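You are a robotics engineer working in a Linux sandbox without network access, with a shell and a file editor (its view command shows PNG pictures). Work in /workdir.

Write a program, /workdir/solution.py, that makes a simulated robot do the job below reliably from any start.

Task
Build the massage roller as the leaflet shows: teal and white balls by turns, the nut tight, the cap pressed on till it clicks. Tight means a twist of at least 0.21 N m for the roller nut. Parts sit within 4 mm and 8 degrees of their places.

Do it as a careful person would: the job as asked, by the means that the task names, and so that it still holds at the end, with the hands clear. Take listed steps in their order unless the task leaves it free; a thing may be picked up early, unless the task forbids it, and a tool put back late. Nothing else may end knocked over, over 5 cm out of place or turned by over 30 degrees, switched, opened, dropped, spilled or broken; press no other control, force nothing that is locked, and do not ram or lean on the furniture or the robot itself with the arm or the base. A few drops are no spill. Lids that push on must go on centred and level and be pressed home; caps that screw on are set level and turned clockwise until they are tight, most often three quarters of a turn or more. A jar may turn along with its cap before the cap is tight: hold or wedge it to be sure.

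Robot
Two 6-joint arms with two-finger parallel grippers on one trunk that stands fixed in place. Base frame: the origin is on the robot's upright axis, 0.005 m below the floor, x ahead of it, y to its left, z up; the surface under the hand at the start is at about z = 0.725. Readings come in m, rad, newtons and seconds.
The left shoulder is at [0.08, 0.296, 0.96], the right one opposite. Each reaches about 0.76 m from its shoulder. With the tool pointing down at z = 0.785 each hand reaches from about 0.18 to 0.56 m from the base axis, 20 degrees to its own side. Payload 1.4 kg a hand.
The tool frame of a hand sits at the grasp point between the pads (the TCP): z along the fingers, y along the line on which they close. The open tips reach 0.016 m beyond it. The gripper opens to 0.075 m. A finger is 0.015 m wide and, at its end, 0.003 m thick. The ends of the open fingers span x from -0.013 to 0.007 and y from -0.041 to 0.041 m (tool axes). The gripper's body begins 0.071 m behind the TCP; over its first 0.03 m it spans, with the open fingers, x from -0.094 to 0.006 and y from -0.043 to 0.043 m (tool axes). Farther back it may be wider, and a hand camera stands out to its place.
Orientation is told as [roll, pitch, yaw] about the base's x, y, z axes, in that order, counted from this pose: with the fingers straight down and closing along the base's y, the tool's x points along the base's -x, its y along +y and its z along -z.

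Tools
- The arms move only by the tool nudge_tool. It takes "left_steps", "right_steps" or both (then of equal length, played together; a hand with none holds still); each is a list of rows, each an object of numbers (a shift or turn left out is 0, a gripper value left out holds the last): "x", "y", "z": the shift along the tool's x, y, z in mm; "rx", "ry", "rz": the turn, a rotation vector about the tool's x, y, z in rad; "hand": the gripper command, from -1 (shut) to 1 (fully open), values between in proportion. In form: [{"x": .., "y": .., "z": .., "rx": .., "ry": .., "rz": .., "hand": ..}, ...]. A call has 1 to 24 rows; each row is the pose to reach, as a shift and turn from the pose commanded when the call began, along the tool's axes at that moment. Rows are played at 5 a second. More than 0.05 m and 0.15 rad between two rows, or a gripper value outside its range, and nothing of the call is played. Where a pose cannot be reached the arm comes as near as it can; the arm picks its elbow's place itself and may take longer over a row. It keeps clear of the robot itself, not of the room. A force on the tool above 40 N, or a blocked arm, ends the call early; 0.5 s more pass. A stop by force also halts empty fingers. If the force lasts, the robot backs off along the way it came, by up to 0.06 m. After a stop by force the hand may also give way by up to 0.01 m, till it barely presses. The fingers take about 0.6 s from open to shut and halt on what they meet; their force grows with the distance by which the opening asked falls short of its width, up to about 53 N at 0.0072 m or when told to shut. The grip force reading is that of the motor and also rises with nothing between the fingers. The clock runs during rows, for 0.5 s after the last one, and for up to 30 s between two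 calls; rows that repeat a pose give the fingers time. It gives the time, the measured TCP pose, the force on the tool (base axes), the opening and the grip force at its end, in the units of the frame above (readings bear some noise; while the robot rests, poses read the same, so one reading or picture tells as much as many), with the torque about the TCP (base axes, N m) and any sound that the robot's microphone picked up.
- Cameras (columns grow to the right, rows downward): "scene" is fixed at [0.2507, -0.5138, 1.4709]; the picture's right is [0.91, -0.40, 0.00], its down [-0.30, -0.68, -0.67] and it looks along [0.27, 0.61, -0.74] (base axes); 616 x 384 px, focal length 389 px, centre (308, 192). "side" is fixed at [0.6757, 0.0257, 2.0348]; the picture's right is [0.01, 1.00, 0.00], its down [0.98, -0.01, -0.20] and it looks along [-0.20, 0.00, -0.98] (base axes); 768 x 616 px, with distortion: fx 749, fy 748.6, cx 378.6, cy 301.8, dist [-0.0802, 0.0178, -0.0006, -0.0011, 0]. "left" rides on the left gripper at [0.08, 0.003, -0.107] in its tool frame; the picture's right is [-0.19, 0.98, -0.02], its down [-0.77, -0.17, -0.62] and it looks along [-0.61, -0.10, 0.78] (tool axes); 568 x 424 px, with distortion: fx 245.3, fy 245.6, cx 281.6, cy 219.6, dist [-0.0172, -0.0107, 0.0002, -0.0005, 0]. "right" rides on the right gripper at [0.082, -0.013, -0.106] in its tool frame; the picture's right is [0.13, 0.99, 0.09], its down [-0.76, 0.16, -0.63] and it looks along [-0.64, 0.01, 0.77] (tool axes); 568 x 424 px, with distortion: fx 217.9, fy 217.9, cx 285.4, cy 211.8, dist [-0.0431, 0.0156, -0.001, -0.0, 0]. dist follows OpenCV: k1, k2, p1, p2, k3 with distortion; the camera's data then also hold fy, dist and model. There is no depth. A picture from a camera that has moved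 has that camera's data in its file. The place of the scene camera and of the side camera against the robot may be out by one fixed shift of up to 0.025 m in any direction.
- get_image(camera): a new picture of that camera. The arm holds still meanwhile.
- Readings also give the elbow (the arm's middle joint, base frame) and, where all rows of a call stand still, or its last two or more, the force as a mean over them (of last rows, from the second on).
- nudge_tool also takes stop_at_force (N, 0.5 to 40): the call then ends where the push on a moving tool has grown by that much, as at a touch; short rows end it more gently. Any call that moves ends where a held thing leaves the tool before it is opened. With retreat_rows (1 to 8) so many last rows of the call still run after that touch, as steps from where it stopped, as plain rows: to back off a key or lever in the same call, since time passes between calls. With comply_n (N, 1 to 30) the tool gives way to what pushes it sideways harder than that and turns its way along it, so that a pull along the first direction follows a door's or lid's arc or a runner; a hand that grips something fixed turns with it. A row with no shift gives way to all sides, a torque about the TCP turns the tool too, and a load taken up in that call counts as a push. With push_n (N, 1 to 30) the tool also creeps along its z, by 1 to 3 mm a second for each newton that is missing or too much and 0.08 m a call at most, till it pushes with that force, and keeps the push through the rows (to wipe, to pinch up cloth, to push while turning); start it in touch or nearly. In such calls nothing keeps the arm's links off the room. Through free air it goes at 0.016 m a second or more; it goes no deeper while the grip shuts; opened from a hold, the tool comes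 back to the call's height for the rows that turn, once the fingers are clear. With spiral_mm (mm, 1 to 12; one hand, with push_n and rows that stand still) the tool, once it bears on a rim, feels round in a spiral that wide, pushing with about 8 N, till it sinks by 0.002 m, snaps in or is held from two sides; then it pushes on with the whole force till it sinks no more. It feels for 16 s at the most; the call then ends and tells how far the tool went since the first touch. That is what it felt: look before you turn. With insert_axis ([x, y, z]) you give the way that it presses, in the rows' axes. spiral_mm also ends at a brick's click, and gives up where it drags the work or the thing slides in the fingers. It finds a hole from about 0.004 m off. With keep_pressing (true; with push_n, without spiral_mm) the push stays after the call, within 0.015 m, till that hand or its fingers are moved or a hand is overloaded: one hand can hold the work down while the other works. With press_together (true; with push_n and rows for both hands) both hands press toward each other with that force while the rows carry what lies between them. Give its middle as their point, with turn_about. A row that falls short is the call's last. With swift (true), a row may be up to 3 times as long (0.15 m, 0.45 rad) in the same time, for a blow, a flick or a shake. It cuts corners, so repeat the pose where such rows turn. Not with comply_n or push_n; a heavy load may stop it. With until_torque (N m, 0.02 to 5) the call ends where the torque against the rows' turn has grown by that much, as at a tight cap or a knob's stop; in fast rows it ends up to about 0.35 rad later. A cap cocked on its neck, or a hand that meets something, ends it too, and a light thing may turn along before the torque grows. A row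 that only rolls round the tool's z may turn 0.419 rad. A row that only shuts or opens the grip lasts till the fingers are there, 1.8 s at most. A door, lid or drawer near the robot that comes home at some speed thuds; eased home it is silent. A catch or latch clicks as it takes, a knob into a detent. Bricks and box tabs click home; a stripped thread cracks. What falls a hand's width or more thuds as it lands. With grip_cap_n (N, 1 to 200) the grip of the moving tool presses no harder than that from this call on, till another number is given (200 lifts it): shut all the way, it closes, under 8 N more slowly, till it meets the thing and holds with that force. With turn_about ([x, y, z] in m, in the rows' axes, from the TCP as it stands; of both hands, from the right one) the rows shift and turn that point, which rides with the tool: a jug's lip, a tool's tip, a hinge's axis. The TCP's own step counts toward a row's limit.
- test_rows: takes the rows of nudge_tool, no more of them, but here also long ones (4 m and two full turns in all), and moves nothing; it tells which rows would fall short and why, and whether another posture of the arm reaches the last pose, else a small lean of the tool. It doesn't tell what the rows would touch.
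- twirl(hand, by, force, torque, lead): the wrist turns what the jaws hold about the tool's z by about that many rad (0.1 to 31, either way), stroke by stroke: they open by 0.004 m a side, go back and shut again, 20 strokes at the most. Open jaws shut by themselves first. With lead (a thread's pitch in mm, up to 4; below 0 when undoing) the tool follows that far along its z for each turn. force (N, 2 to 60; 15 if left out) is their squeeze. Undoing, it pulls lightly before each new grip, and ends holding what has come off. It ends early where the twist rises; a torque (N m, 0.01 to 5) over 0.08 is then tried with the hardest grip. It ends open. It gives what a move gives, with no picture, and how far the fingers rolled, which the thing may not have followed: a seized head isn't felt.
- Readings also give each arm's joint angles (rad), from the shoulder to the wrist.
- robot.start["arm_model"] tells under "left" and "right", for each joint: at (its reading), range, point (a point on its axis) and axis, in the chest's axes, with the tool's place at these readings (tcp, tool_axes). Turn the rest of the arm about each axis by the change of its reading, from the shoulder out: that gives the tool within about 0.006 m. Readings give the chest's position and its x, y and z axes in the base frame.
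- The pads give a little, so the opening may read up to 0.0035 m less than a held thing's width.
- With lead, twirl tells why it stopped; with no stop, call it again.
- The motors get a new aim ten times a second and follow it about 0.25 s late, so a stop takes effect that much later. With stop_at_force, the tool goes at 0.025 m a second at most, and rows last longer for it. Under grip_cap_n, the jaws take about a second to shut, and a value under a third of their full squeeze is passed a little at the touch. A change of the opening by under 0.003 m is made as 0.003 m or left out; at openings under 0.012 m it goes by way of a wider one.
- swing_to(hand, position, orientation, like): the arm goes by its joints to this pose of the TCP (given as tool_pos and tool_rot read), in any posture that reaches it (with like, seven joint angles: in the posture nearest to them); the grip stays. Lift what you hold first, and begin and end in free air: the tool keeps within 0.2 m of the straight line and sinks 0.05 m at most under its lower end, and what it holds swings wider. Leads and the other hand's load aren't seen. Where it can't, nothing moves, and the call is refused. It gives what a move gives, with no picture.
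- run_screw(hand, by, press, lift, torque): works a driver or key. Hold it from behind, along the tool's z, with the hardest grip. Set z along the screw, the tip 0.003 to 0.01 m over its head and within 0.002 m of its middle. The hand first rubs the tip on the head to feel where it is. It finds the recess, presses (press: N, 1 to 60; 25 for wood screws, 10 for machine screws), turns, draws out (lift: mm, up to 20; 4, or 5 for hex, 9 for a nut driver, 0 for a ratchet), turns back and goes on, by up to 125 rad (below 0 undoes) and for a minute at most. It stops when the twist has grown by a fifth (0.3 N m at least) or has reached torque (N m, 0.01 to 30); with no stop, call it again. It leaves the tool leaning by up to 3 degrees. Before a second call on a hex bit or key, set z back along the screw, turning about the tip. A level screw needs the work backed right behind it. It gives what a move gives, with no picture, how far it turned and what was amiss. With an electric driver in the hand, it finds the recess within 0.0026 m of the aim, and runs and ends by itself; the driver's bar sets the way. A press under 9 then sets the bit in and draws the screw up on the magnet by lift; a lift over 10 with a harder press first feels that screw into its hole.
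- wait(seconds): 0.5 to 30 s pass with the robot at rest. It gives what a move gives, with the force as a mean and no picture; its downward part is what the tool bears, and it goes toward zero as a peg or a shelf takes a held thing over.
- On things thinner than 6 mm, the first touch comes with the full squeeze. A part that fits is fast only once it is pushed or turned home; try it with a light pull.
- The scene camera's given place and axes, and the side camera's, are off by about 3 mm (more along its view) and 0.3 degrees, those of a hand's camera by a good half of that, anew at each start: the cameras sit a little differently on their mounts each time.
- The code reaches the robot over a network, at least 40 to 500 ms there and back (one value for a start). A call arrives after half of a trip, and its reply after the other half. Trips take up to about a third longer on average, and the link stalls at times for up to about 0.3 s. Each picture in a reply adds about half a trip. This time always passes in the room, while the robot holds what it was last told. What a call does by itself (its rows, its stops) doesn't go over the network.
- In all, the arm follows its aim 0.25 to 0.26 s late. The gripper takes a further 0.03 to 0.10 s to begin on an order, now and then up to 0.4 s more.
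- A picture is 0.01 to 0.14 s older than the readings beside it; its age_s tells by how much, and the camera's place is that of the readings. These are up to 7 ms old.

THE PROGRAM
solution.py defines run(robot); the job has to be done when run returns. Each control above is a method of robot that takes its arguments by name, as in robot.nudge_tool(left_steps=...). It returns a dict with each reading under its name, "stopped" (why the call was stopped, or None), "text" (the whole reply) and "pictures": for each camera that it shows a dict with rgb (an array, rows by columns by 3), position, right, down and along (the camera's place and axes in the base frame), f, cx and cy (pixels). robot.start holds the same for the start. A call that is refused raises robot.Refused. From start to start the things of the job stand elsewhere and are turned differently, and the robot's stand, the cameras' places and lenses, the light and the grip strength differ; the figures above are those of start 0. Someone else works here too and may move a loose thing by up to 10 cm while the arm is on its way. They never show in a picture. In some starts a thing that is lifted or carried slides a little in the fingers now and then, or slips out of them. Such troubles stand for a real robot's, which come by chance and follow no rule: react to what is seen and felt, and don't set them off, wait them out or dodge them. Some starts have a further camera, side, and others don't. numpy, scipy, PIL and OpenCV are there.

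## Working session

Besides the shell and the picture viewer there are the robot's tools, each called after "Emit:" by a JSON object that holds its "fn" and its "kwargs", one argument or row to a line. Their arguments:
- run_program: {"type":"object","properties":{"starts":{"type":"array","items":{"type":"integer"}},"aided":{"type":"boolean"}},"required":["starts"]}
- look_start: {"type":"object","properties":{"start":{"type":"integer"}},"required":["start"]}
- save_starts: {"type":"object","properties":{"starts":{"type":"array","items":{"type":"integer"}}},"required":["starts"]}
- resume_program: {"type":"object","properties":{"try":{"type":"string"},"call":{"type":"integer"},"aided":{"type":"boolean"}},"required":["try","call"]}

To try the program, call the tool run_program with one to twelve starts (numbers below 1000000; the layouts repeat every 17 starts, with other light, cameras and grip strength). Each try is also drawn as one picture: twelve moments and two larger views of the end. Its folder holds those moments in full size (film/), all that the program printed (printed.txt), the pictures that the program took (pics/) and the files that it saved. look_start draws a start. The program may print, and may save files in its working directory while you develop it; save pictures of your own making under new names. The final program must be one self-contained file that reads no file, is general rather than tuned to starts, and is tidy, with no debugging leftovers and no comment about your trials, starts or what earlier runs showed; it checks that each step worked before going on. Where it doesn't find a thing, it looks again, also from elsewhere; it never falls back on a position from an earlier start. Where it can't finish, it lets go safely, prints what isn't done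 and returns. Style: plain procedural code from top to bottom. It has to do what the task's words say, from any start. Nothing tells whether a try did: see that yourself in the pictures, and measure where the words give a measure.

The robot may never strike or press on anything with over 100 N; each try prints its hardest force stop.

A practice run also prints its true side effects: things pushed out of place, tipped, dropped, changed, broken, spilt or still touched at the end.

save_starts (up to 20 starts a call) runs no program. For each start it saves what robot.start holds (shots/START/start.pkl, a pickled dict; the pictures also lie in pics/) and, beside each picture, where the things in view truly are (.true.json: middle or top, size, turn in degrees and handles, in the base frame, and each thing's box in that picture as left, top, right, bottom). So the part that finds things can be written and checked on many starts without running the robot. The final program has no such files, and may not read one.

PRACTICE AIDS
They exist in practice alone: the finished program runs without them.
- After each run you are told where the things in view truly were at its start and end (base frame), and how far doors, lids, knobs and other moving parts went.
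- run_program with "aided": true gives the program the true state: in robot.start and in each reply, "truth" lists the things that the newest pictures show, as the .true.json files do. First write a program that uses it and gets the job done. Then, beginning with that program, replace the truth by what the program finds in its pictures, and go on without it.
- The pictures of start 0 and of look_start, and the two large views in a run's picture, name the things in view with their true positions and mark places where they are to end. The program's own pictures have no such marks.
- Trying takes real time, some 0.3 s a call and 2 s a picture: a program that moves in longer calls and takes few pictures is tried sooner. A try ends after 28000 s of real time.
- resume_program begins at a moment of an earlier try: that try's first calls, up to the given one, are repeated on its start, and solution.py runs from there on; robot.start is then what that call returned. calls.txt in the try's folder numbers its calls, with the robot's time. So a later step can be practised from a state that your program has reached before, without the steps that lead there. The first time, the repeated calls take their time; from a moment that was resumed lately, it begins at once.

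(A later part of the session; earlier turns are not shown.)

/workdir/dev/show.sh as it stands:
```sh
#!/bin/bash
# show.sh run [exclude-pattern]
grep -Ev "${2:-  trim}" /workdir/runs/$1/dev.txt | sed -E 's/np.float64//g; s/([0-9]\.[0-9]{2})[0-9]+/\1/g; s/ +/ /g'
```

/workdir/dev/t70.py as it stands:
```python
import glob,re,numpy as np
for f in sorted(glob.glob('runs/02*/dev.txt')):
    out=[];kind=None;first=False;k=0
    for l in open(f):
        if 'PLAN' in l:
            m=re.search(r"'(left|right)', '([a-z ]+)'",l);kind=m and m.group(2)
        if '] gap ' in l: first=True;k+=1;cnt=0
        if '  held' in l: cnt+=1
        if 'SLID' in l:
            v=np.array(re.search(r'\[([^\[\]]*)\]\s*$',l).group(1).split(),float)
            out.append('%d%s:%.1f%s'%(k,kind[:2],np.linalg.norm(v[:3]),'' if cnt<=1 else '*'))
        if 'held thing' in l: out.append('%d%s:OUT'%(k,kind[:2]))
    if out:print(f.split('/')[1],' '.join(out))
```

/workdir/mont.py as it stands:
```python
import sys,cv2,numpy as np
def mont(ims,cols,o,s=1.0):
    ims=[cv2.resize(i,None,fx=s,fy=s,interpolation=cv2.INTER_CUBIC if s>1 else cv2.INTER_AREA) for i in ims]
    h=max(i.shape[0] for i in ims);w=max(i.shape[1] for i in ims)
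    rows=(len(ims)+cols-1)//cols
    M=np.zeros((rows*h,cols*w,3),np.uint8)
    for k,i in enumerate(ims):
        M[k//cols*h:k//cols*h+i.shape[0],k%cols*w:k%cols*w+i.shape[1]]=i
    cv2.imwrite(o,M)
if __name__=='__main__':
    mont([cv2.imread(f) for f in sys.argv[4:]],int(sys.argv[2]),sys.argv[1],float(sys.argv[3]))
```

Emit:
{"fn": "run_program", "kwargs": {
  "starts": [212,213,214,215,216,217,218,219,220,221,222,223]
}}

```text
start 212: the program ran to its end; ended at 2041 s after 1070 calls; force stops 0; side effects: none; picture: runs/033_start212/film.png
truly, at the start (base frame, m): steel rod middle [0.61, 0.152, 0.784], turned -48.0 degrees; steel rod middle [0.608, 0.096, 0.784], turned -102.0 degrees; steel rod middle [0.597, 0.074, 0.784], turned -33.0 degrees; steel rod middle [0.609, 0.048, 0.784], turned 106.0 degrees; massage ball middle [0.478, -0.208, 0.745], turned 6.0 degrees; massage ball middle [0.437, -0.35, 0.737], turned -53.0 degrees; massage ball middle [0.471, 0.108, 0.745], turned -113.0 degrees; massage ball middle [0.464, -0.146, 0.745], turned 140.0 degrees; massage ball middle [0.39, 0.174, 0.745], turned -63.0 degrees; massage ball middle [0.368, -0.275, 0.745], turned 52.0 degrees; massage ball middle [0.471, 0.033, 0.745], turned -108.0 degrees; massage ball middle [0.358, -0.196, 0.745], turned 102.0 degrees; massage ball middle [0.418, 0.096, 0.745], turned -90.0 degrees; massage ball middle [0.473, 0.168, 0.745], turned -3.0 degrees; massage ball middle [0.376, -0.001, 0.745], turned 4.0 degrees; massage ball middle [0.369, -0.108, 0.745], turned 120.0 degrees
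truly, at the end (base frame, m): steel rod middle [0.495, -0.037, 0.796], turned -64.0 degrees; steel rod middle [0.536, -0.039, 0.796], turned -135.0 degrees; steel rod middle [0.535, -0.08, 0.796], turned -52.0 degrees; steel rod middle [0.494, -0.079, 0.796], turned 122.0 degrees; massage ball middle [0.494, -0.079, 0.8], turned 13.0 degrees; massage ball middle [0.536, -0.038, 0.773], turned 39.0 degrees; massage ball middle [0.536, -0.038, 0.8], turned -112.0 degrees; massage ball middle [0.537, -0.038, 0.827], turned 98.0 degrees; massage ball middle [0.495, -0.078, 0.827], turned -22.0 degrees; massage ball middle [0.535, -0.079, 0.827], turned 52.0 degrees; massage ball middle [0.535, -0.08, 0.8], turned -104.0 degrees; massage ball middle [0.536, -0.079, 0.773], turned 135.0 degrees; massage ball middle [0.496, -0.037, 0.827], turned -80.0 degrees; massage ball middle [0.496, -0.037, 0.8], turned -38.0 degrees; massage ball middle [0.495, -0.037, 0.773], turned -13.0 degrees; massage ball middle [0.494, -0.079, 0.773], turned 97.0 degrees
The massage roller is built.

start 213: the program ran to its end; ended at 1991 s after 1107 calls; force stops 0; side effects: none; picture: runs/033_start213/film.png
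truly, at the start (base frame, m): steel rod middle [0.585, 0.347, 0.789], turned 52.0 degrees; steel rod middle [0.569, 0.331, 0.789], turned 80.0 degrees; steel rod middle [0.589, 0.266, 0.789], turned -71.0 degrees; steel rod middle [0.579, 0.224, 0.789], turned 108.0 degrees; massage ball middle [0.462, 0.364, 0.75], turned 173.0 degrees; massage ball middle [0.559, -0.15, 0.742], turned -178.0 degrees; massage ball middle [0.451, 0.294, 0.75], turned -125.0 degrees; massage ball middle [0.359, 0.366, 0.75], turned -45.0 degrees; massage ball middle [0.447, 0.252, 0.75], turned 6.0 degrees; massage ball middle [0.467, 0.004, 0.75], turned 9.0 degrees; massage ball middle [0.365, -0.17, 0.742], turned 30.0 degrees; massage ball middle [0.493, -0.046, 0.75], turned 40.0 degrees; massage ball middle [0.364, 0.225, 0.75], turned 143.0 degrees; massage ball middle [0.35, -0.104, 0.742], turned -161.0 degrees; massage ball middle [0.297, 0.135, 0.743], turned -163.0 degrees; massage ball middle [0.321, -0.018, 0.742], turned -37.0 degrees
truly, at the end (base frame, m): steel rod middle [0.535, 0.116, 0.801], turned 95.0 degrees; steel rod middle [0.531, 0.157, 0.801], turned -18.0 degrees; steel rod middle [0.491, 0.153, 0.801], turned -111.0 degrees; steel rod middle [0.494, 0.112, 0.801], turned 99.0 degrees; massage ball middle [0.535, 0.116, 0.778], turned 111.0 degrees; massage ball middle [0.494, 0.112, 0.832], turned -78.0 degrees; massage ball middle [0.532, 0.156, 0.805], turned -68.0 degrees; massage ball middle [0.535, 0.115, 0.805], turned 26.0 degrees; massage ball middle [0.535, 0.115, 0.832], turned 43.0 degrees; massage ball middle [0.531, 0.157, 0.778], turned 7.0 degrees; massage ball middle [0.494, 0.112, 0.805], turned 136.0 degrees; massage ball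 middle [0.491, 0.153, 0.832], turned 87.0 degrees; massage ball middle [0.49, 0.153, 0.805], turned -171.0 degrees; massage ball middle [0.491, 0.152, 0.778], turned 121.0 degrees; massage ball middle [0.494, 0.112, 0.778], turned 73.0 degrees; end plate middle [0.513, 0.134, 0.857], turned 6.0 degrees
The massage roller is built.

start 214: the program ran to its end; ended at 1805 s after 1042 calls; force stops 0; side effects: none; picture: runs/033_start214/film.png
truly, at the start (base frame, m): steel rod middle [0.547, 0.199, 0.775], turned 172.0 degrees; steel rod middle [0.549, 0.166, 0.775], turned -118.0 degrees; steel rod middle [0.563, 0.102, 0.775], turned -108.0 degrees; steel rod middle [0.573, 0.054, 0.775], turned -122.0 degrees; massage ball middle [0.401, 0.233, 0.735], turned -31.0 degrees; massage ball middle [0.391, -0.221, 0.735], turned 152.0 degrees; massage ball middle [0.368, -0.183, 0.735], turned -163.0 degrees; massage ball middle [0.405, 0.163, 0.735], turned 113.0 degrees; massage ball middle [0.315, 0.192, 0.735], turned 61.0 degrees; massage ball middle [0.4, 0.104, 0.735], turned -142.0 degrees; massage ball middle [0.249, -0.204, 0.727], turned -87.0 degrees; massage ball middle [0.389, -0.134, 0.735], turned 98.0 degrees; massage ball middle [0.267, 0.147, 0.728], turned 101.0 degrees; massage ball middle [0.252, -0.116, 0.727], turned -94.0 degrees; massage ball middle [0.359, -0.101, 0.735], turned -95.0 degrees; massage ball middle [0.304, 0.027, 0.735], turned -98.0 degrees
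truly, at the end (base frame, m): steel rod middle [0.481, 0.004, 0.787], turned 128.0 degrees; steel rod middle [0.479, -0.037, 0.787], turned -108.0 degrees; steel rod middle [0.44, 0.006, 0.787], turned -127.0 degrees; steel rod middle [0.438, -0.035, 0.787], turned -132.0 degrees; massage ball middle [0.441, 0.006, 0.817], turned -60.0 degrees; massage ball middle [0.479, -0.037, 0.79], turned 142.0 degrees; massage ball middle [0.438, -0.035, 0.79], turned -92.0 degrees; massage ball middle [0.441, 0.006, 0.79], turned 91.0 degrees; massage ball middle [0.438, -0.035, 0.763], turned 41.0 degrees; massage ball middle [0.479, -0.037, 0.763], turned -175.0 degrees; massage ball middle [0.438, -0.034, 0.817], turned 72.0 degrees; massage ball middle [0.482, 0.004, 0.79], turned 43.0 degrees; massage ball middle [0.44, 0.006, 0.763], turned 62.0 degrees; massage ball middle [0.481, 0.003, 0.817], turned 175.0 degrees; massage ball middle [0.479, -0.037, 0.817], turned -166.0 degrees; massage ball middle [0.482, 0.004, 0.763], turned -111.0 degrees
The massage roller is built.

start 215: the program ran to its end; ended at 2118 s after 1026 calls; force stops 0; side effects: none; picture: runs/033_start215/film.png
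truly, at the start (base frame, m): steel rod middle [0.579, 0.201, 0.786], turned -60.0 degrees; steel rod middle [0.598, 0.115, 0.786], turned 19.0 degrees; steel rod middle [0.584, 0.093, 0.786], turned -110.0 degrees; steel rod middle [0.589, 0.032, 0.786], turned 41.0 degrees; massage ball middle [0.546, 0.273, 0.739], turned 73.0 degrees; massage ball middle [0.438, -0.28, 0.747], turned -150.0 degrees; massage ball middle [0.458, 0.147, 0.747], turned 129.0 degrees; massage ball middle [0.435, -0.189, 0.747], turned -79.0 degrees; massage ball middle [0.428, -0.131, 0.747], turned 38.0 degrees; massage ball middle [0.472, 0.063, 0.747], turned 161.0 degrees; massage ball middle [0.363, -0.327, 0.739], turned -4.0 degrees; massage ball middle [0.36, 0.195, 0.747], turned 36.0 degrees; massage ball middle [0.34, 0.152, 0.747], turned -58.0 degrees; massage ball middle [0.37, -0.215, 0.747], turned -175.0 degrees; massage ball middle [0.376, 0.037, 0.747], turned -144.0 degrees; massage ball middle [0.353, -0.147, 0.747], turned -68.0 degrees
truly, at the end (base frame, m): steel rod middle [0.474, -0.018, 0.798], turned -88.0 degrees; steel rod middle [0.515, -0.019, 0.798], turned -4.0 degrees; steel rod middle [0.513, -0.06, 0.798], turned -128.0 degrees; steel rod middle [0.472, -0.059, 0.798], turned 32.0 degrees; massage ball middle [0.514, -0.06, 0.829], turned -72.0 degrees; massage ball middle [0.473, -0.058, 0.829], turned -6.0 degrees; massage ball middle [0.514, -0.02, 0.802], turned 112.0 degrees; massage ball middle [0.474, -0.018, 0.802], turned -74.0 degrees; massage ball middle [0.473, -0.059, 0.775], turned 114.0 degrees; massage ball middle [0.474, -0.018, 0.775], turned 143.0 degrees; massage ball middle [0.515, -0.019, 0.829], turned 130.0 degrees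; massage ball middle [0.474, -0.018, 0.829], turned -2.0 degrees; massage ball middle [0.473, -0.059, 0.802], turned -71.0 degrees; massage ball middle [0.514, -0.06, 0.802], turned -136.0 degrees; massage ball middle [0.513, -0.06, 0.775], turned -101.0 degrees; massage ball middle [0.515, -0.02, 0.775], turned 54.0 degrees
The massage roller is built.

start 216: the program ran to its end; ended at 1829 s after 991 calls; force stops 0; side effects: none; picture: runs/033_start216/film.png
truly, at the start (base frame, m): steel rod middle [0.628, 0.267, 0.779], turned -167.0 degrees; steel rod middle [0.618, 0.24, 0.779], turned -48.0 degrees; steel rod middle [0.614, 0.174, 0.779], turned 178.0 degrees; steel rod middle [0.617, 0.137, 0.779], turned 113.0 degrees; massage ball middle [0.515, 0.326, 0.732], turned -65.0 degrees; massage ball middle [0.474, -0.229, 0.731], turned -161.0 degrees; massage ball middle [0.466, 0.21, 0.739], turned 67.0 degrees; massage ball middle [0.464, -0.123, 0.739], turned 166.0 degrees; massage ball middle [0.401, 0.29, 0.739], turned 97.0 degrees; massage ball middle [0.361, -0.041, 0.739], turned 42.0 degrees; massage ball middle [0.319, -0.207, 0.731], turned -157.0 degrees; massage ball middle [0.442, -0.014, 0.739], turned -133.0 degrees; massage ball middle [0.462, 0.165, 0.739], turned -99.0 degrees; massage ball middle [0.304, -0.057, 0.731], turned -51.0 degrees; massage ball middle [0.38, 0.161, 0.739], turned -11.0 degrees; massage ball middle [0.41, 0.229, 0.739], turned 17.0 degrees
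truly, at the end (base frame, m): steel rod middle [0.544, 0.033, 0.791], turned -125.0 degrees; steel rod middle [0.546, 0.074, 0.791], turned -95.0 degrees; steel rod middle [0.506, 0.077, 0.791], turned 152.0 degrees; steel rod middle [0.503, 0.036, 0.791], turned 99.0 degrees; massage ball middle [0.544, 0.033, 0.821], turned 155.0 degrees; massage ball middle [0.546, 0.074, 0.821], turned -71.0 degrees; massage ball middle [0.547, 0.073, 0.794], turned 64.0 degrees; massage ball middle [0.503, 0.036, 0.821], turned 161.0 degrees; massage ball middle [0.506, 0.077, 0.794], turned 53.0 degrees; massage ball middle [0.505, 0.077, 0.767], turned 89.0 degrees; massage ball middle [0.546, 0.074, 0.767], turned -49.0 degrees; massage ball middle [0.502, 0.036, 0.794], turned -133.0 degrees; massage ball middle [0.506, 0.077, 0.821], turned -135.0 degrees; massage ball middle [0.502, 0.036, 0.767], turned -91.0 degrees; massage ball middle [0.543, 0.033, 0.767], turned -60.0 degrees; massage ball middle [0.543, 0.033, 0.794], turned -32.0 degrees
The massage roller is built.

start 217: the program ran to its end; ended at 1920 s after 1083 calls; force stops 0; side effects: none; picture: runs/033_start217/film.png
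truly, at the start (base frame, m): steel rod middle [0.587, 0.184, 0.789], turned 120.0 degrees; steel rod middle [0.569, 0.118, 0.789], turned 44.0 degrees; steel rod middle [0.582, 0.077, 0.789], turned -94.0 degrees; steel rod middle [0.558, 0.029, 0.789], turned -70.0 degrees; massage ball middle [0.428, 0.244, 0.741], turned 160.0 degrees; massage ball middle [0.462, 0.165, 0.749], turned 71.0 degrees; massage ball middle [0.459, 0.091, 0.749], turned -70.0 degrees; massage ball middle [0.38, 0.046, 0.749], turned -150.0 degrees; massage ball middle [0.433, -0.14, 0.749], turned 130.0 degrees; massage ball middle [0.413, -0.192, 0.749], turned 115.0 degrees; massage ball middle [0.395, 0.183, 0.749], turned -23.0 degrees; massage ball middle [0.309, -0.241, 0.749], turned -134.0 degrees; massage ball middle [0.35, -0.232, 0.749], turned 106.0 degrees; massage ball middle [0.376, 0.106, 0.749], turned 164.0 degrees; massage ball middle [0.417, -0.286, 0.749], turned -175.0 degrees; massage ball middle [0.254, -0.147, 0.741], turned 150.0 degrees
truly, at the end (base frame, m): steel rod middle [0.454, -0.03, 0.801], turned 83.0 degrees; steel rod middle [0.495, -0.032, 0.801], turned -1.0 degrees; steel rod middle [0.493, -0.073, 0.801], turned -57.0 degrees; steel rod middle [0.452, -0.071, 0.801], turned -70.0 degrees; massage ball middle [0.492, -0.074, 0.831], turned 64.0 degrees; massage ball middle [0.454, -0.03, 0.804], turned 51.0 degrees; massage ball middle [0.454, -0.03, 0.777], turned -78.0 degrees; massage ball middle [0.492, -0.073, 0.804], turned -147.0 degrees; massage ball middle [0.496, -0.032, 0.831], turned 155.0 degrees; massage ball middle [0.492, -0.073, 0.777], turned 156.0 degrees; massage ball middle [0.452, -0.071, 0.777], turned -19.0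 degrees; massage ball middle [0.454, -0.03, 0.831], turned -118.0 degrees; massage ball middle [0.495, -0.032, 0.804], turned 94.0 degrees; massage ball middle [0.495, -0.032, 0.777], turned 112.0 degrees; massage ball middle [0.452, -0.071, 0.804], turned -72.0 degrees; massage ball middle [0.451, -0.07, 0.831], turned 133.0 degrees
The massage roller is built.

start 218: the program ran to its end; ended at 1896 s after 1026 calls; force stops 0; side effects: none; picture: runs/033_start218/film.png
truly, at the start (base frame, m): steel rod middle [0.599, 0.246, 0.778], turned 9.0 degrees; steel rod middle [0.595, 0.211, 0.778], turned -71.0 degrees; steel rod middle [0.569, 0.16, 0.778], turned -166.0 degrees; steel rod middle [0.593, 0.097, 0.778], turned 36.0 degrees; massage ball middle [0.477, 0.333, 0.73], turned -173.0 degrees; massage ball middle [0.427, -0.248, 0.73], turned 108.0 degrees; massage ball middle [0.468, 0.222, 0.738], turned 114.0 degrees; massage ball middle [0.401, -0.162, 0.738], turned 167.0 degrees; massage ball middle [0.338, 0.261, 0.738], turned -120.0 degrees; massage ball middle [0.498, 0.126, 0.738], turned 113.0 degrees; massage ball middle [0.287, -0.179, 0.73], turned -86.0 degrees; massage ball middle [0.455, -0.075, 0.738], turned -50.0 degrees; massage ball middle [0.36, -0.112, 0.738], turned 35.0 degrees; massage ball middle [0.288, -0.067, 0.73], turned 11.0 degrees; massage ball middle [0.336, 0.118, 0.738], turned 174.0 degrees; massage ball middle [0.362, 0.206, 0.738], turned 91.0 degrees
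truly, at the end (base frame, m): steel rod middle [0.507, 0.038, 0.79], turned -36.0 degrees; steel rod middle [0.507, -0.003, 0.79], turned -26.0 degrees; steel rod middle [0.466, 0.039, 0.79], turned 176.0 degrees; steel rod middle [0.466, -0.002, 0.79], turned 24.0 degrees; massage ball middle [0.466, 0.039, 0.82], turned 52.0 degrees; massage ball middle [0.465, -0.002, 0.82], turned -146.0 degrees; massage ball middle [0.507, -0.003, 0.766], turned 57.0 degrees; massage ball middle [0.466, -0.002, 0.766], turned -132.0 degrees; massage ball middle [0.506, -0.002, 0.793], turned -78.0 degrees; massage ball middle [0.466, 0.039, 0.766], turned 78.0 degrees; massage ball middle [0.466, 0.038, 0.793], turned -47.0 degrees; massage ball middle [0.507, -0.002, 0.82], turned -109.0 degrees; massage ball middle [0.508, 0.039, 0.793], turned -6.0 degrees; massage ball middle [0.508, 0.039, 0.82], turned -24.0 degrees; massage ball middle [0.466, -0.002, 0.793], turned -177.0 degrees; massage ball middle [0.508, 0.038, 0.766], turned 47.0 degrees
The massage roller is built.

start 219: the program ran to its end; ended at 1770 s after 1073 calls; force stops 0; side effects: none; picture: runs/033_start219/film.png
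truly, at the start (base frame, m): steel rod middle [0.603, 0.251, 0.788], turned -173.0 degrees; steel rod middle [0.604, 0.23, 0.788], turned 124.0 degrees; steel rod middle [0.581, 0.155, 0.788], turned -65.0 degrees; steel rod middle [0.597, 0.104, 0.788], turned -4.0 degrees; massage ball middle [0.431, 0.261, 0.749], turned 126.0 degrees; massage ball middle [0.48, -0.207, 0.749], turned 69.0 degrees; massage ball middle [0.387, -0.124, 0.749], turned -112.0 degrees; massage ball middle [0.494, -0.127, 0.749], turned 72.0 degrees; massage ball middle [0.415, 0.162, 0.749], turned 73.0 degrees; massage ball middle [0.446, 0.133, 0.749], turned -162.0 degrees; massage ball middle [0.322, -0.193, 0.741], turned 158.0 degrees; massage ball middle [0.347, 0.188, 0.749], turned -59.0 degrees; massage ball middle [0.447, -0.078, 0.749], turned 85.0 degrees; massage ball middle [0.377, -0.189, 0.749], turned -110.0 degrees; massage ball middle [0.349, 0.067, 0.749], turned -54.0 degrees; massage ball middle [0.478, 0.17, 0.749], turned 64.0 degrees
truly, at the end (base frame, m): steel rod middle [0.534, 0.043, 0.8], turned 179.0 degrees; steel rod middle [0.536, 0.002, 0.8], turned 125.0 degrees; steel rod middle [0.493, 0.04, 0.8], turned -83.0 degrees; steel rod middle [0.496, -0.001, 0.8], turned -12.0 degrees; massage ball middle [0.493, 0.04, 0.831], turned 91.0 degrees; massage ball middle [0.496, 0.0, 0.777], turned 105.0 degrees; massage ball middle [0.535, 0.042, 0.804], turned -72.0 degrees; massage ball middle [0.496, 0.0, 0.831], turned 26.0 degrees; massage ball middle [0.493, 0.04, 0.804], turned 55.0 degrees; massage ball middle [0.537, 0.001, 0.831], turned -172.0 degrees; massage ball middle [0.537, 0.002, 0.804], turned 163.0 degrees; massage ball middle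 [0.495, 0.0, 0.804], turned -80.0 degrees; massage ball middle [0.537, 0.002, 0.777], turned 79.0 degrees; massage ball middle [0.534, 0.043, 0.777], turned -161.0 degrees; massage ball middle [0.493, 0.04, 0.777], turned -101.0 degrees; massage ball middle [0.535, 0.042, 0.831], turned 101.0 degrees
The massage roller is built.

start 220: the program ran to its end; ended at 2056 s after 1067 calls; force stops 0; side effects: none; picture: runs/033_start220/film.png
truly, at the start (base frame, m): steel rod middle [0.562, 0.361, 0.783], turned -94.0 degrees; steel rod middle [0.541, 0.334, 0.783], turned -48.0 degrees; steel rod middle [0.575, 0.269, 0.783], turned -114.0 degrees; steel rod middle [0.576, 0.227, 0.783], turned 131.0 degrees; massage ball middle [0.419, 0.354, 0.743], turned -56.0 degrees; massage ball middle [0.438, -0.148, 0.736], turned -168.0 degrees; massage ball middle [0.407, 0.289, 0.743], turned 88.0 degrees; massage ball middle [0.413, -0.028, 0.743], turned 137.0 degrees; massage ball middle [0.373, 0.091, 0.743], turned 110.0 degrees; massage ball middle [0.388, 0.222, 0.743], turned -106.0 degrees; massage ball middle [0.34, 0.3, 0.743], turned -53.0 degrees; massage ball middle [0.291, 0.344, 0.743], turned -134.0 degrees; massage ball middle [0.321, 0.187, 0.743], turned 97.0 degrees; massage ball middle [0.322, -0.079, 0.743], turned 35.0 degrees; massage ball middle [0.373, -0.045, 0.743], turned -42.0 degrees; massage ball middle [0.262, -0.001, 0.735], turned -51.0 degrees
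truly, at the end (base frame, m): steel rod middle [0.491, 0.11, 0.795], turned -51.0 degrees; steel rod middle [0.488, 0.15, 0.795], turned -121.0 degrees; steel rod middle [0.451, 0.106, 0.795], turned -131.0 degrees; steel rod middle [0.447, 0.147, 0.795], turned 94.0 degrees; massage ball middle [0.488, 0.15, 0.798], turned -12.0 degrees; massage ball middle [0.45, 0.106, 0.825], turned 163.0 degrees; massage ball middle [0.447, 0.147, 0.825], turned 52.0 degrees; massage ball middle [0.447, 0.147, 0.798], turned 131.0 degrees; massage ball middle [0.45, 0.106, 0.771], turned 135.0 degrees; massage ball middle [0.491, 0.109, 0.771], turned -153.0 degrees; massage ball middle [0.488, 0.15, 0.825], turned 62.0 degrees; massage ball middle [0.491, 0.109, 0.825], turned -89.0 degrees; massage ball middle [0.451, 0.106, 0.798], turned 95.0 degrees; massage ball middle [0.488, 0.151, 0.771], turned -13.0 degrees; massage ball middle [0.447, 0.147, 0.771], turned -66.0 degrees; massage ball middle [0.491, 0.109, 0.798], turned -28.0 degrees
The massage roller is built.

start 221: the program ran to its end; ended at 1917 s after 1119 calls; force stops 0; side effects: none; picture: runs/033_start221/film.png
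truly, at the start (base frame, m): steel rod middle [0.627, 0.233, 0.775], turned -47.0 degrees; steel rod middle [0.616, 0.204, 0.775], turned 6.0 degrees; steel rod middle [0.618, 0.182, 0.775], turned -72.0 degrees; steel rod middle [0.625, 0.141, 0.775], turned 33.0 degrees; massage ball middle [0.53, 0.256, 0.735], turned -128.0 degrees; massage ball middle [0.395, -0.245, 0.727], turned -163.0 degrees; massage ball middle [0.465, 0.189, 0.735], turned 178.0 degrees; massage ball middle [0.466, 0.128, 0.735], turned 57.0 degrees; massage ball middle [0.439, -0.034, 0.735], turned -116.0 degrees; massage ball middle [0.427, -0.136, 0.735], turned -137.0 degrees; massage ball middle [0.317, -0.237, 0.727], turned -96.0 degrees; massage ball middle [0.346, -0.159, 0.735], turned 92.0 degrees; massage ball middle [0.413, 0.2, 0.735], turned 36.0 degrees; massage ball middle [0.42, 0.291, 0.735], turned -131.0 degrees; massage ball middle [0.37, 0.175, 0.735], turned -58.0 degrees; massage ball middle [0.294, -0.071, 0.727], turned 49.0 degrees
truly, at the end (base frame, m): steel rod middle [0.498, 0.062, 0.787], turned -76.0 degrees; steel rod middle [0.539, 0.059, 0.787], turned -12.0 degrees; steel rod middle [0.536, 0.019, 0.787], turned -19.0 degrees; steel rod middle [0.495, 0.022, 0.787], turned 8.0 degrees; massage ball middle [0.499, 0.062, 0.763], turned -159.0 degrees; massage ball middle [0.496, 0.022, 0.817], turned -109.0 degrees; massage ball middle [0.499, 0.063, 0.817], turned 107.0 degrees; massage ball middle [0.536, 0.019, 0.79], turned 94.0 degrees; massage ball middle [0.495, 0.022, 0.763], turned -161.0 degrees; massage ball middle [0.539, 0.059, 0.79], turned -99.0 degrees; massage ball middle [0.499, 0.062, 0.79], turned -63.0 degrees; massage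 ball middle [0.536, 0.019, 0.763], turned 88.0 degrees; massage ball middle [0.537, 0.018, 0.817], turned -70.0 degrees; massage ball middle [0.539, 0.06, 0.817], turned -35.0 degrees; massage ball middle [0.495, 0.022, 0.79], turned -69.0 degrees; massage ball middle [0.539, 0.059, 0.763], turned 148.0 degrees
The massage roller is built.

start 222: the program ran to its end; ended at 1222 s after 499 calls; force stops 0; side effects: none; picture: runs/033_start222/film.png
truly, at the start (base frame, m): steel rod middle [0.654, 0.15, 0.784], turned -66.0 degrees; steel rod middle [0.647, 0.129, 0.784], turned -80.0 degrees; steel rod middle [0.64, 0.074, 0.784], turned 142.0 degrees; steel rod middle [0.627, 0.031, 0.784], turned 78.0 degrees; massage ball middle [0.538, 0.16, 0.744], turned -144.0 degrees; massage ball middle [0.482, 0.061, 0.744], turned -163.0 degrees; massage ball middle [0.445, 0.114, 0.744], turned -29.0 degrees; massage ball middle [0.501, -0.235, 0.744], turned -28.0 degrees; massage ball middle [0.419, 0.182, 0.744], turned -46.0 degrees; massage ball middle [0.469, -0.266, 0.744], turned -153.0 degrees; massage ball middle [0.338, -0.309, 0.736], turned 124.0 degrees; massage ball middle [0.433, -0.155, 0.744], turned 150.0 degrees; massage ball middle [0.507, -0.141, 0.744], turned 36.0 degrees; massage ball middle [0.319, -0.2, 0.736], turned 14.0 degrees; massage ball middle [0.416, -0.043, 0.744], turned -64.0 degrees; massage ball middle [0.49, 0.113, 0.744], turned -45.0 degrees
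truly, at the end (base frame, m): steel rod middle [0.708, 0.158, 0.733], turned 73.0 degrees; steel rod middle [0.697, 0.137, 0.734], turned 97.0 degrees; steel rod middle [0.528, -0.034, 0.796], turned 123.0 degrees; steel rod middle [0.526, -0.075, 0.796], turned 71.0 degrees; massage ball middle [0.538, 0.16, 0.744], turned -144.0 degrees; massage ball middle [0.482, 0.061, 0.744], turned -163.0 degrees; massage ball middle [0.445, 0.114, 0.744], turned -29.0 degrees; massage ball middle [0.501, -0.235, 0.744], turned -28.0 degrees; massage ball middle [0.419, 0.182, 0.744], turned -46.0 degrees; massage ball middle [0.469, -0.266, 0.744], turned -153.0 degrees; massage ball middle [0.338, -0.309, 0.736], turned 124.0 degrees; massage ball middle [0.433, -0.155, 0.744], turned 150.0 degrees; massage ball middle [0.507, -0.141, 0.744], turned 36.0 degrees; massage ball middle [0.319, -0.2, 0.736], turned 14.0 degrees; massage ball middle [0.416, -0.043, 0.744], turned -64.0 degrees; massage ball middle [0.49, 0.113, 0.744], turned -45.0 degrees
Not done: the rods, layer 1 of the balls, layer 2 of the balls, layer 3 of the balls, the disc, the washer, the nut, the cap.

start 223: the program ran to its end; ended at 1923 s after 1061 calls; force stops 0; side effects: none; picture: runs/033_start223/film.png
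truly, at the start (base frame, m): steel rod middle [0.648, 0.196, 0.786], turned -68.0 degrees; steel rod middle [0.656, 0.14, 0.786], turned 9.0 degrees; steel rod middle [0.634, 0.107, 0.786], turned 69.0 degrees; steel rod middle [0.632, 0.073, 0.786], turned -96.0 degrees; massage ball middle [0.371, -0.196, 0.746], turned 139.0 degrees; massage ball middle [0.456, -0.294, 0.738], turned 6.0 degrees; massage ball middle [0.519, 0.17, 0.746], turned -95.0 degrees; massage ball middle [0.478, -0.173, 0.746], turned -19.0 degrees; massage ball middle [0.414, 0.202, 0.746], turned -160.0 degrees; massage ball middle [0.489, -0.096, 0.746], turned 36.0 degrees; massage ball middle [0.35, -0.284, 0.738], turned -40.0 degrees; massage ball middle [0.446, 0.238, 0.746], turned 132.0 degrees; massage ball middle [0.421, -0.132, 0.746], turned -26.0 degrees; massage ball middle [0.499, 0.223, 0.746], turned -112.0 degrees; massage ball middle [0.395, 0.102, 0.746], turned -162.0 degrees; massage ball middle [0.554, 0.085, 0.746], turned 134.0 degrees
truly, at the end (base frame, m): steel rod middle [0.522, 0.009, 0.798], turned -96.0 degrees; steel rod middle [0.518, -0.032, 0.798], turned 0.0 degrees; steel rod middle [0.563, 0.005, 0.798], turned 24.0 degrees; steel rod middle [0.559, -0.036, 0.798], turned -51.0 degrees; massage ball middle [0.522, 0.009, 0.774], turned 160.0 degrees; massage ball middle [0.564, 0.005, 0.828], turned 75.0 degrees; massage ball middle [0.523, 0.009, 0.828], turned -179.0 degrees; massage ball middle [0.563, 0.005, 0.774], turned 11.0 degrees; massage ball middle [0.519, -0.032, 0.774], turned -168.0 degrees; massage ball middle [0.563, 0.004, 0.801], turned 31.0 degrees; massage ball middle [0.519, -0.031, 0.828], turned 96.0 degrees;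 massage ball middle [0.559, -0.036, 0.828], turned 161.0 degrees; massage ball middle [0.518, -0.032, 0.801], turned -71.0 degrees; massage ball middle [0.559, -0.036, 0.801], turned -130.0 degrees; massage ball middle [0.559, -0.036, 0.774], turned 160.0 degrees; massage ball middle [0.523, 0.009, 0.801], turned 98.0 degrees
The massage roller is built.
```

View /workdir/runs/033_start222/film.png

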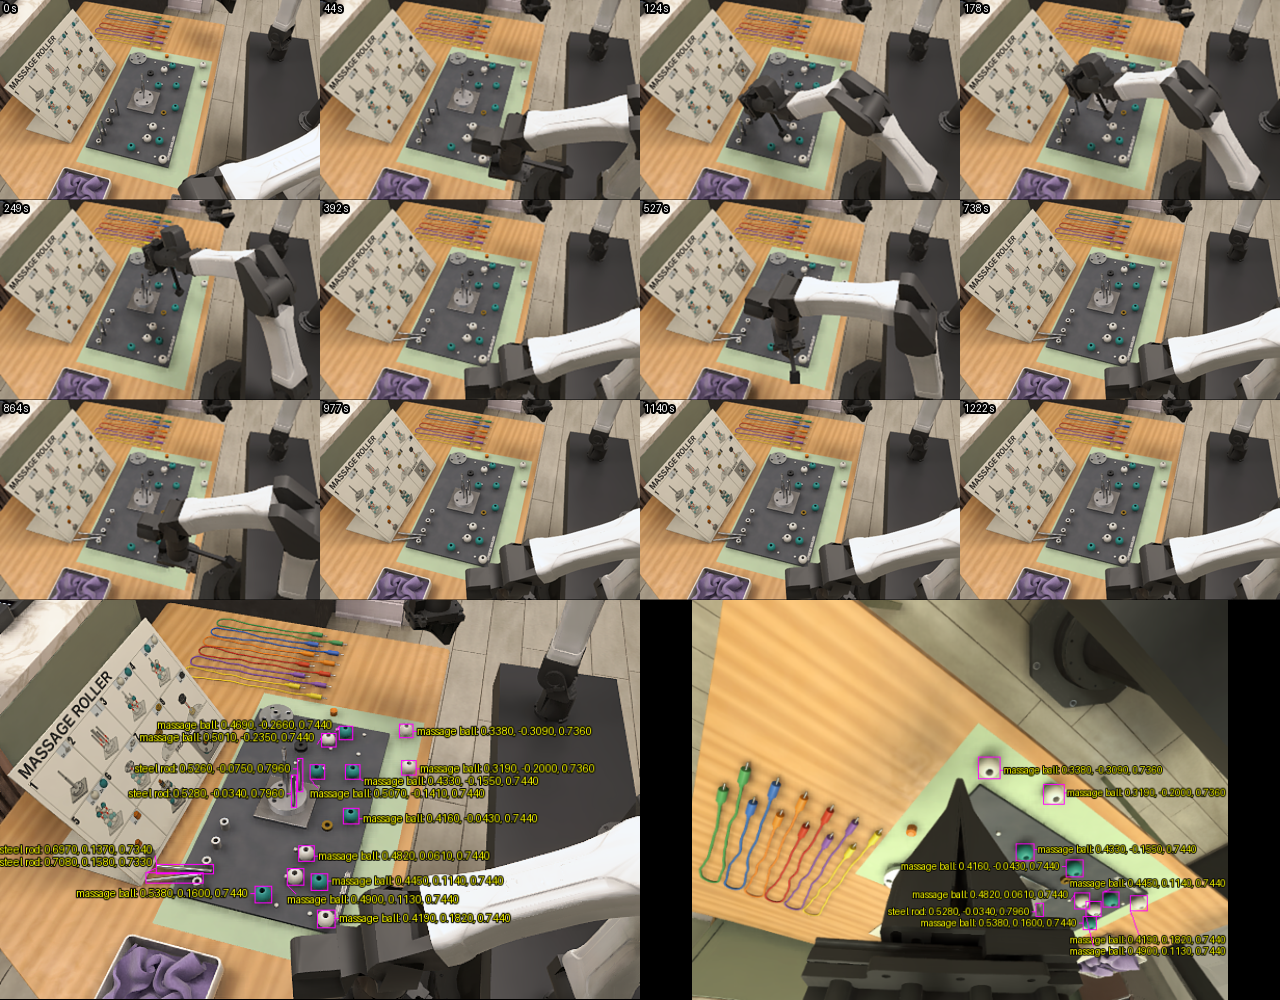

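```bash
cd /workdir; sed -n '100,150p' runs/033_start222/calls.txt | cut -c1-110; ls runs/033_start222/pics | grep png | sort -n | tr '\n' ' ' | cut -c1-1200
```

```text
100 206.7 s nudge_tool
101 210.8 s nudge_tool
102 212.1 s nudge_tool
103 213.2 s nudge_tool
104 214.4 s nudge_tool
105 214.4 s get_image
106 214.9 s get_image
107 217.4 s nudge_tool
108 217.4 s get_image
109 217.9 s get_image
110 220.2 s nudge_tool
111 220.3 s get_image
112 220.7 s get_image
113 222.4 s nudge_tool
114 222.5 s get_image
115 223.0 s get_image
116 224.7 s nudge_tool
117 224.8 s get_image
118 225.2 s get_image
119 226.9 s nudge_tool
120 228.1 s nudge_tool
121 229.3 s nudge_tool
122 230.5 s nudge_tool
123 231.8 s nudge_tool
124 232.9 s nudge_tool
125 234.1 s nudge_tool
126 235.3 s nudge_tool
127 236.5 s nudge_tool
128 236.7 s get_image
129 237.2 s get_image
130 238.4 s nudge_tool
131 239.6 s nudge_tool
132 240.8 s nudge_tool
133 242.0 s nudge_tool
134 245.2 s nudge_tool
135 245.2 s get_image
136 245.7 s get_image
137 249.2 s nudge_tool
138 250.0 s swing_to
139 255.6 s nudge_tool
140 256.6 s nudge_tool
141 257.4 s swing_to
142 264.2 s nudge_tool
143 266.8 s nudge_tool
144 266.9 s get_image
145 269.4 s nudge_tool
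146 269.5 s get_image
147 272.2 s nudge_tool
148 272.3 s get_image
149 273.8 s nudge_tool
150 276.7 s nudge_tool
000_left.png 000_right.png 000_scene.png 000_side.png 005_left.png 008_right.png 016_left.png 018_left.png 021_left.png 023_left.png 026_left.png 028_left.png 033_right.png 036_right.png 039_right.png 041_right.png 044_right.png 046_right.png 050_scene.png 053_left.png 055_left.png 059_left.png 065_left.png 066_right.png 069_left.png 070_right.png 074_left.png 075_right.png 083_left.png 084_right.png 091_left.png 092_right.png 100_left.png 102_left.png 104_left.png 110_left.png 111_right.png 114_left.png 115_right.png 127_left.png 128_right.png 130_left.png 131_right.png 133_left.png 134_right.png 137_left.png 138_right.png 140_left.png 141_right.png 152_left.png 153_right.png 159_left.png 160_right.png 170_right.png 172_right.png 174_right.png 184_left.png 187_left.png 189_left.png 191_left.png 193_left.png 196_left.png 200_right.png 202_right.png 204_right.png 207_right.png 209_right.png 212_scene.png 215_left.png 217_left.png 219_left.png 221_left.png 223_left.png 225_left.png 230_right.png 232_right.png 234_right.png 236_right.png 238_right.png 241_right.png 244_scene.png 247_left.png 249_left.png 251_left.png 253_left.png 255_left.png 259_right.png 262_right.png 264_right.png 
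```

```bash
cd /workdir && sed -n '150,160p' runs/033_start222/calls.txt; python - <<'E'
import sys;sys.path.insert(0,'dev')
from viz import *
mont([cv2.imread('runs/033_start222/pics/%s.png'%n) for n in('170_right','172_right','174_right','184_left','187_left','196_left')],3,'v/a.png')
E
```

```text
150 276.7 s nudge_tool
151 277.6 s swing_to
152 278.4 s swing_to
153 284.2 s nudge_tool
154 286.4 s nudge_tool
155 287.2 s swing_to
156 290.2 s nudge_tool
157 290.3 s get_image
158 293.8 s nudge_tool
159 293.8 s get_image
160 297.3 s nudge_tool
```

View /workdir/v/a.png

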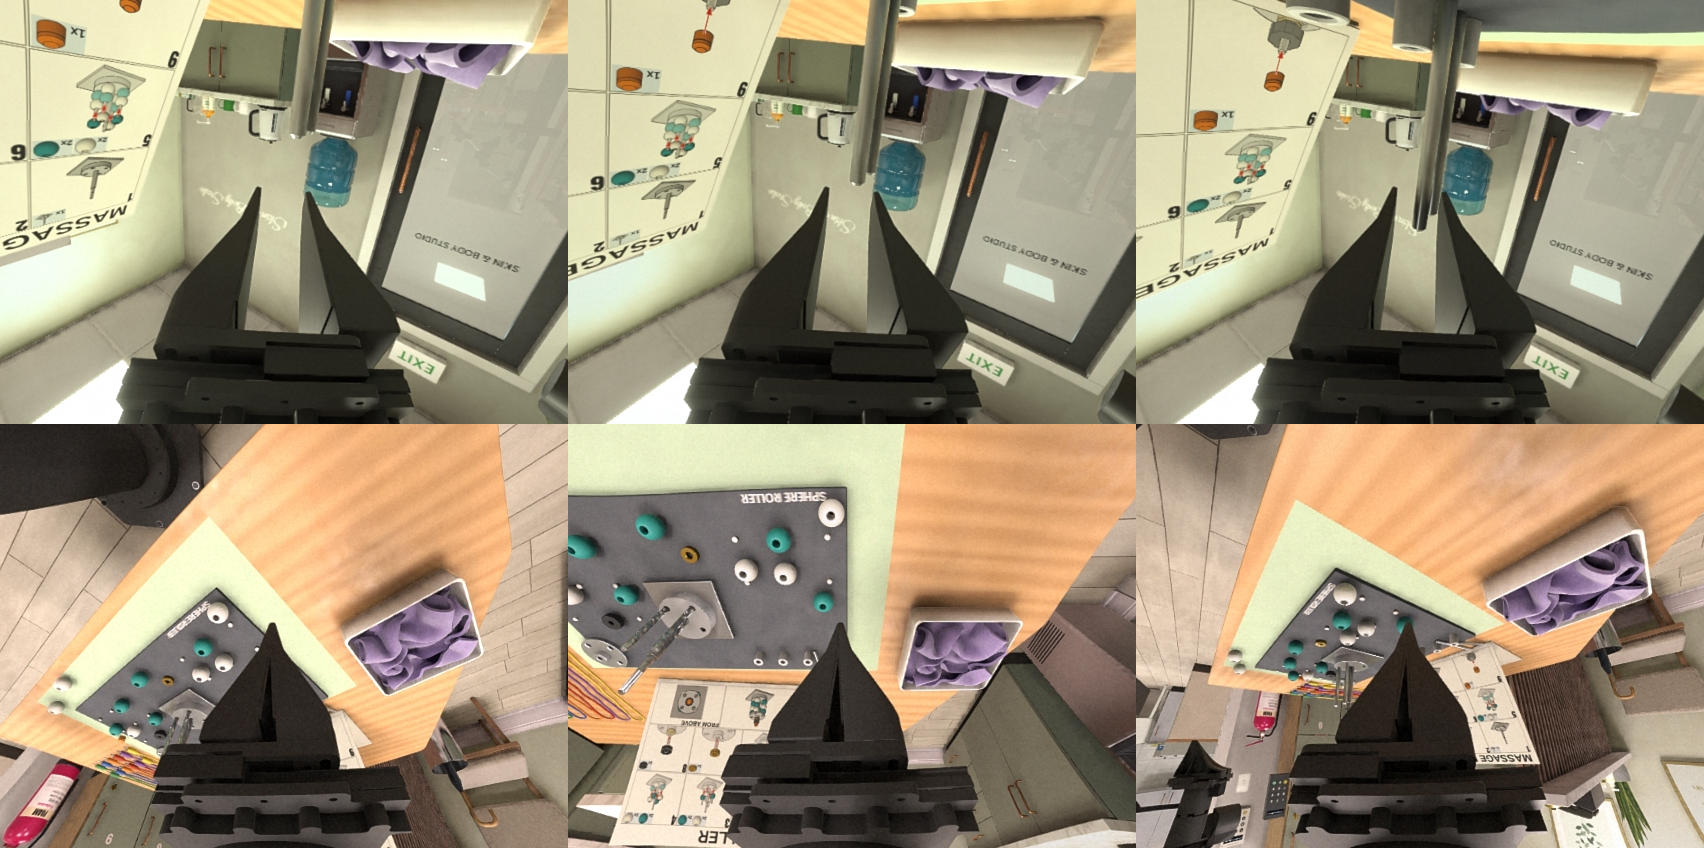

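```bash
cd /workdir && cat dev/calls.py; python dev/calls.py 028_start110 119 123; python dev/calls.py 028_start25 120 124;  python dev/calls.py 028_start103 681 685; python - <<'E'
import glob,re,collections
for f in sorted(glob.glob('runs/0[23]*/dev.txt')):
    out=[]
    for l in open(f):
        if 'PLAN' in l:
            m=re.search(r"'(left|right)', '([a-z ]+)'",l);cur=m and (m.group(1)[0],m.group(2))
        if '] gap ' in l and cur and cur[1]=='rod':out.append(cur[0]+l.split()[3][:3])
        if 'STRESS' in l and cur[1]=='rod':out.append('S')
        if 'held thing' in l:out.append('OUT(%s)'%cur[1])
        if 'SLID' in l and cur and cur[1]=='rod':out.append('~')
    if out:print(f.split('/')[1],' '.join(out))
E
```

```text
from viz import *
import harness as H
p='runs/'+sys.argv[1];n0,n1=map(int,sys.argv[2:4]);L=H.load(p)
cell=H.restore(p,([m for t,m,x in L if t=='state' and m<=n0] or [m for t,m,x in L if t=='state'])[-1],None)
for t,n,x in L:
    if t=='call' and n0<=n<=n1:
        if x[0]=='get_image':continue
        for a in cell['arms']:
            take_reading(a,x[2]);h=a['hand']
            if h+'_steps' in x[1] or x[1].get('hand')==h:
                T=tool_now(a);print(n,x[0][:5],h[0],len(x[1].get(h+'_steps',[])),T[:3,3].round(1),'z',T[:3,2],'q',a['q'],'F',x[2][h+'_force'],round(a['gap'],1),x[2]['stopped'] or '')
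print(a['range'])
120 nudge r 3 [ 77.5 130.2  97.3] z [ 0.11  0.67 -0.73] q [ 0.44  1.08  0.92  0.41  1.49 -0.08] F [4.7, 2.0, 0.8] 6.5 
121 nudge r 11 [ 78.3 131.6 160. ] z [ 0.1   0.68 -0.73] q [ 0.44  1.04  0.75  0.6   1.48 -0.08] F [-1.3, -0.3, -0.7] 0.0 stopped in row 7 (right hand): the held thing left the tool; the commanded pose is now the measured one
122 swing r 0 [ 77.9 131.7 160.1] z [ 0.1   0.68 -0.73] q [ 0.44  1.04  0.75  0.6   1.48 -0.08] F [-0.1, 0.7, -0.8] 0.0 
123 swing l 0 [-460.6  168.1  198.2] z [ 0.   -0.01 -1.  ] q [-0.29  0.02  2.    1.14  1.54 -0.8 ] F [0.1, 0.0, -0.1] 75.0 
[[-2.58 -1.54  0.03 -1.54  0.03 -2.06]
 [ 3.02  2.06  3.05  1.54  3.11  2.06]]
121 nudge r 3 [ 77.8 130.6  96.2] z [ 0.13  0.86 -0.5 ] q [ 0.43  0.92  1.43 -0.24  1.44 -0.05] F [1.0, 0.1, -0.1] 6.5 
122 nudge r 11 [ 79.3 132.5 156.2] z [ 0.13  0.86 -0.49] q [ 0.43  0.82  1.37 -0.09  1.44 -0.05] F [-1.2, -0.6, -0.4] 0.0 stopped in row 6 (right hand): the held thing left the tool; the commanded pose is now the measured one
123 swing r 0 [ 78.8 132.6 156. ] z [ 0.13  0.86 -0.49] q [ 0.43  0.82  1.37 -0.09  1.44 -0.05] F [-0.3, -0.2, -0.1] 0.0 
124 swing l 0 [-464.5  166.5  199. ] z [ 0.   -0.01 -1.  ] q [-0.3   0.01  2.    1.15  1.54 -0.8 ] F [-0.6, -0.3, -0.2] 75.0 
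[[-2.58 -1.54  0.03 -1.54  0.03 -2.06]
 [ 3.02  2.06  3.05  1.54  3.11  2.06]]
682 nudge r 3 [-94.5  31.7  17.9] z [ 0.13  0.41 -0.9 ] q [ 0.72  0.86  1.54  0.37  1.35 -0.46] F [-0.6, -0.5, -0.6] 20.4 
683 nudge r 11 [-93.8  31.1  87.8] z [ 0.13  0.41 -0.9 ] q [ 0.72  0.73  1.47  0.57  1.35 -0.46] F [-0.5, -0.3, -0.5] 0.0 stopped in row 9 (right hand): the held thing left the tool; the commanded pose is now the measured one
684 swing r 0 [-94.   31.2  87.5] z [ 0.13  0.41 -0.9 ] q [ 0.72  0.73  1.47  0.57  1.35 -0.46] F [1.7, 1.3, 0.6] 0.0 
685 swing l 0 [-237.1  389.4  200.8] z [ 0. -0. -1.] q [-0.28  0.02  1.98  1.14  1.57 -0.78] F [0.4, 0.7, -0.3] 75.0 
[[-2.58 -1.54  0.03 -1.54  0.03 -2.06]
 [ 3.02  2.06  3.05  1.54  3.11  2.06]]
023_start1 l6.5 l6.5 r6.8 l6.8
023_start10 l6.7 l6.7 l7.0 r6.8
023_start12 l6.6 l6.6 l6.6 l6.8
023_start16 l6.6 l6.6 l6.6 l6.6
023_start2 l6.6 l6.6 l6.6 r6.6
023_start4 l6.6 r6.6 l6.6 ~ r6.6
023_start5 l6.6 l6.7 ~ l6.7 r6.6
023_start9 l6.6 l6.6 l6.6 ~ ~ l6.6
024_start12 l6.6
024_start4 l6.6
025_start11 l6.8 l6.5 ~ l6.5 r6.8
025_start13 l6.6 l6.3 l6.6 r6.6
025_start14 l6.5 l6.5 l6.5 l6.8
025_start15 l6.6 l6.8 l6.8 ~ r6.6
025_start20 l6.5 l6.5 r6.7 l6.7
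025_start22 l6.6 l6.8 l6.6 r6.6
025_start23 l6.5 r6.6 r6.6 r6.6 r6.5
025_start29 l6.7 l6.7 l6.5 l6.7
025_start7 l6.5 l6.5 l6.5 r6.8
028_start100 l6.5 S l6.7 S l6.7 S l6.7 OUT(rod) l6.5 ~ l6.7 OUT(rod) l7.0 r6.5 l6.3
028_start102 l6.4 l6.7 l6.7 S l6.4 r6.7 l6.2 l6.7
028_start103 l6.7 l6.5 r6.7 l6.7 OUT(washer)
028_start109 l6.5 l6.5 l6.8 S r6.6
028_start110 l6.5 r6.5 r6.5 OUT(rod) l6.8 ~
028_start113 l6.7 l6.7 r7.0 S l6.7 r6.5
028_start22 l6.6 l6.8 l6.6 r6.6
028_start25 l6.6 r6.6 r6.5 OUT(rod) l6.6 l6.5 ~ r6.6Traceback (most recent call last):
  File "<stdin>", line 9, in <module>
TypeError: 'NoneType' object is not subscriptable
```

```bash
cd /workdir && python dev/calls.py 029_start110 119 121 | head -2; dev/show.sh 028_start100 '\]   |MARK|NUT|trimmed|SURVEY|entered|pick' | sed -E 's/array//g; s/[()]//g; s/ ,/,/g' | grep -B2 "held thing" | cut -c1-170; dev/show.sh 025_start23 '\]   |MARK|NUT|SURVEY|pick' | sed -E 's/array//g; s/[()]//g; s/ ,/,/g' | grep -B5 "thud" | cut -c1-170; sed -i 's/runs\/02\*/runs\/0[23]*/' dev/t70.py; python dev/t70.py 2>&1 | cut -c1-150
```

```text
[184 450] PLAN 'left', 'rod', [ -81.82, -154.38, 53.03], 1.0, [-20.7, 20.7, 66. ], [ 1.05, -0.94, -0.63, 5., 1.3 ]
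[192 493] gap 6.7 [0.19 0.16 0.48]
[193 496] REPLY nudge_tool stopped in row 6 left hand: the held thing left the tool; the commanded pose is now the measured one
--
[299 707] PLAN 'left', 'rod', [100.26, 225.33, 52.97], 1.0, [-20.7, -20.7, 66. ], [ 1.05, -0.16, -0.47, 5., 2.39]
[306 749] gap 6.7 [-0.95 -0.73 0.3 ]
[307 751] REPLY nudge_tool stopped in row 6 left hand: the held thing left the tool; the commanded pose is now the measured one
[75 170] SITS rod 0.39 [-0.23 0.1 -0.78]
[79 183] PLAN 'right', 'rod', [107.04, 114.64, 53.11], 1.0, [-20.7, -20.7, 66. ], [1.05, 0.31, 0.63, 5., 1.57]
[87 204] gap 6.6 [ 1.65 1.13 -1.16]
[93 219] MISHAP
[94 225] SET DOWN False
[95 227] REPLY nudge_tool heard: thud
020_start8 1ca:3.5 2ca:4.1
022_start1 4ca:0.8
022_start4 1di:8.7 4ca:1.5*
023_start1 7wh:2.8 8te:1.1 11te:2.6 15te:0.5 20ca:0.9
023_start10 20ca:2.6
023_start2 5te:2.0 8te:1.0 20ca:0.5
023_start4 3ro:7.2 5te:4.1 7wh:1.3* 13te:3.8 14wh:2.9* 20ca:1.1 20ca:2.1*
023_start5 2ro:4.9 9wh:1.9
023_start9 3ro:6.1 3ro:3.7*
024_start4 2te:9.6
025_start11 2ro:9.1*
025_start15 3ro:4.1 16wh:4.6
025_start29 9te:3.2 12te:5.2*
028_start100 4ro:OUT 5ro:8.1 6ro:OUT 23wh:4.6*
028_start102 9te:1.9 21wh:1.2
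028_start103 7te:3.1 8wh:2.2* 15te:2.6 16wh:4.7 18wa:OUT 19wa:4.7* 22ca:1.7* 22ca:5.4*
028_start110 3ro:OUT 4ro:5.6
028_start113 12te:1.0*
028_start25 3ro:OUT 5ro:3.6
Traceback (most recent call last):
  File "/workdir/dev/t70.py", line 12, in <module>
    if 'held thing' in l: out.append('%d%s:OUT'%(k,kind[:2]))
                                                   ~~~~^^^^
TypeError: 'NoneType' object is not subscriptableTraceback (most recent call last):
  File "/workdir/dev/calls.py", line 4, in <module>
    cell=H.restore(p,([m for t,m,x in L if t=='state' and m<=n0] or [m for t,m,x in L if t=='state'])[-1],None)
                     ~~~~~~~~~~~~~~~~~~~~~~~~~~~~~~~~~~~~~~~~~~~~~~~~~~~~~~~~~~~~~~~~~~~~~~~~~~~~~~~~^^^^
IndexError: list index out of range
```

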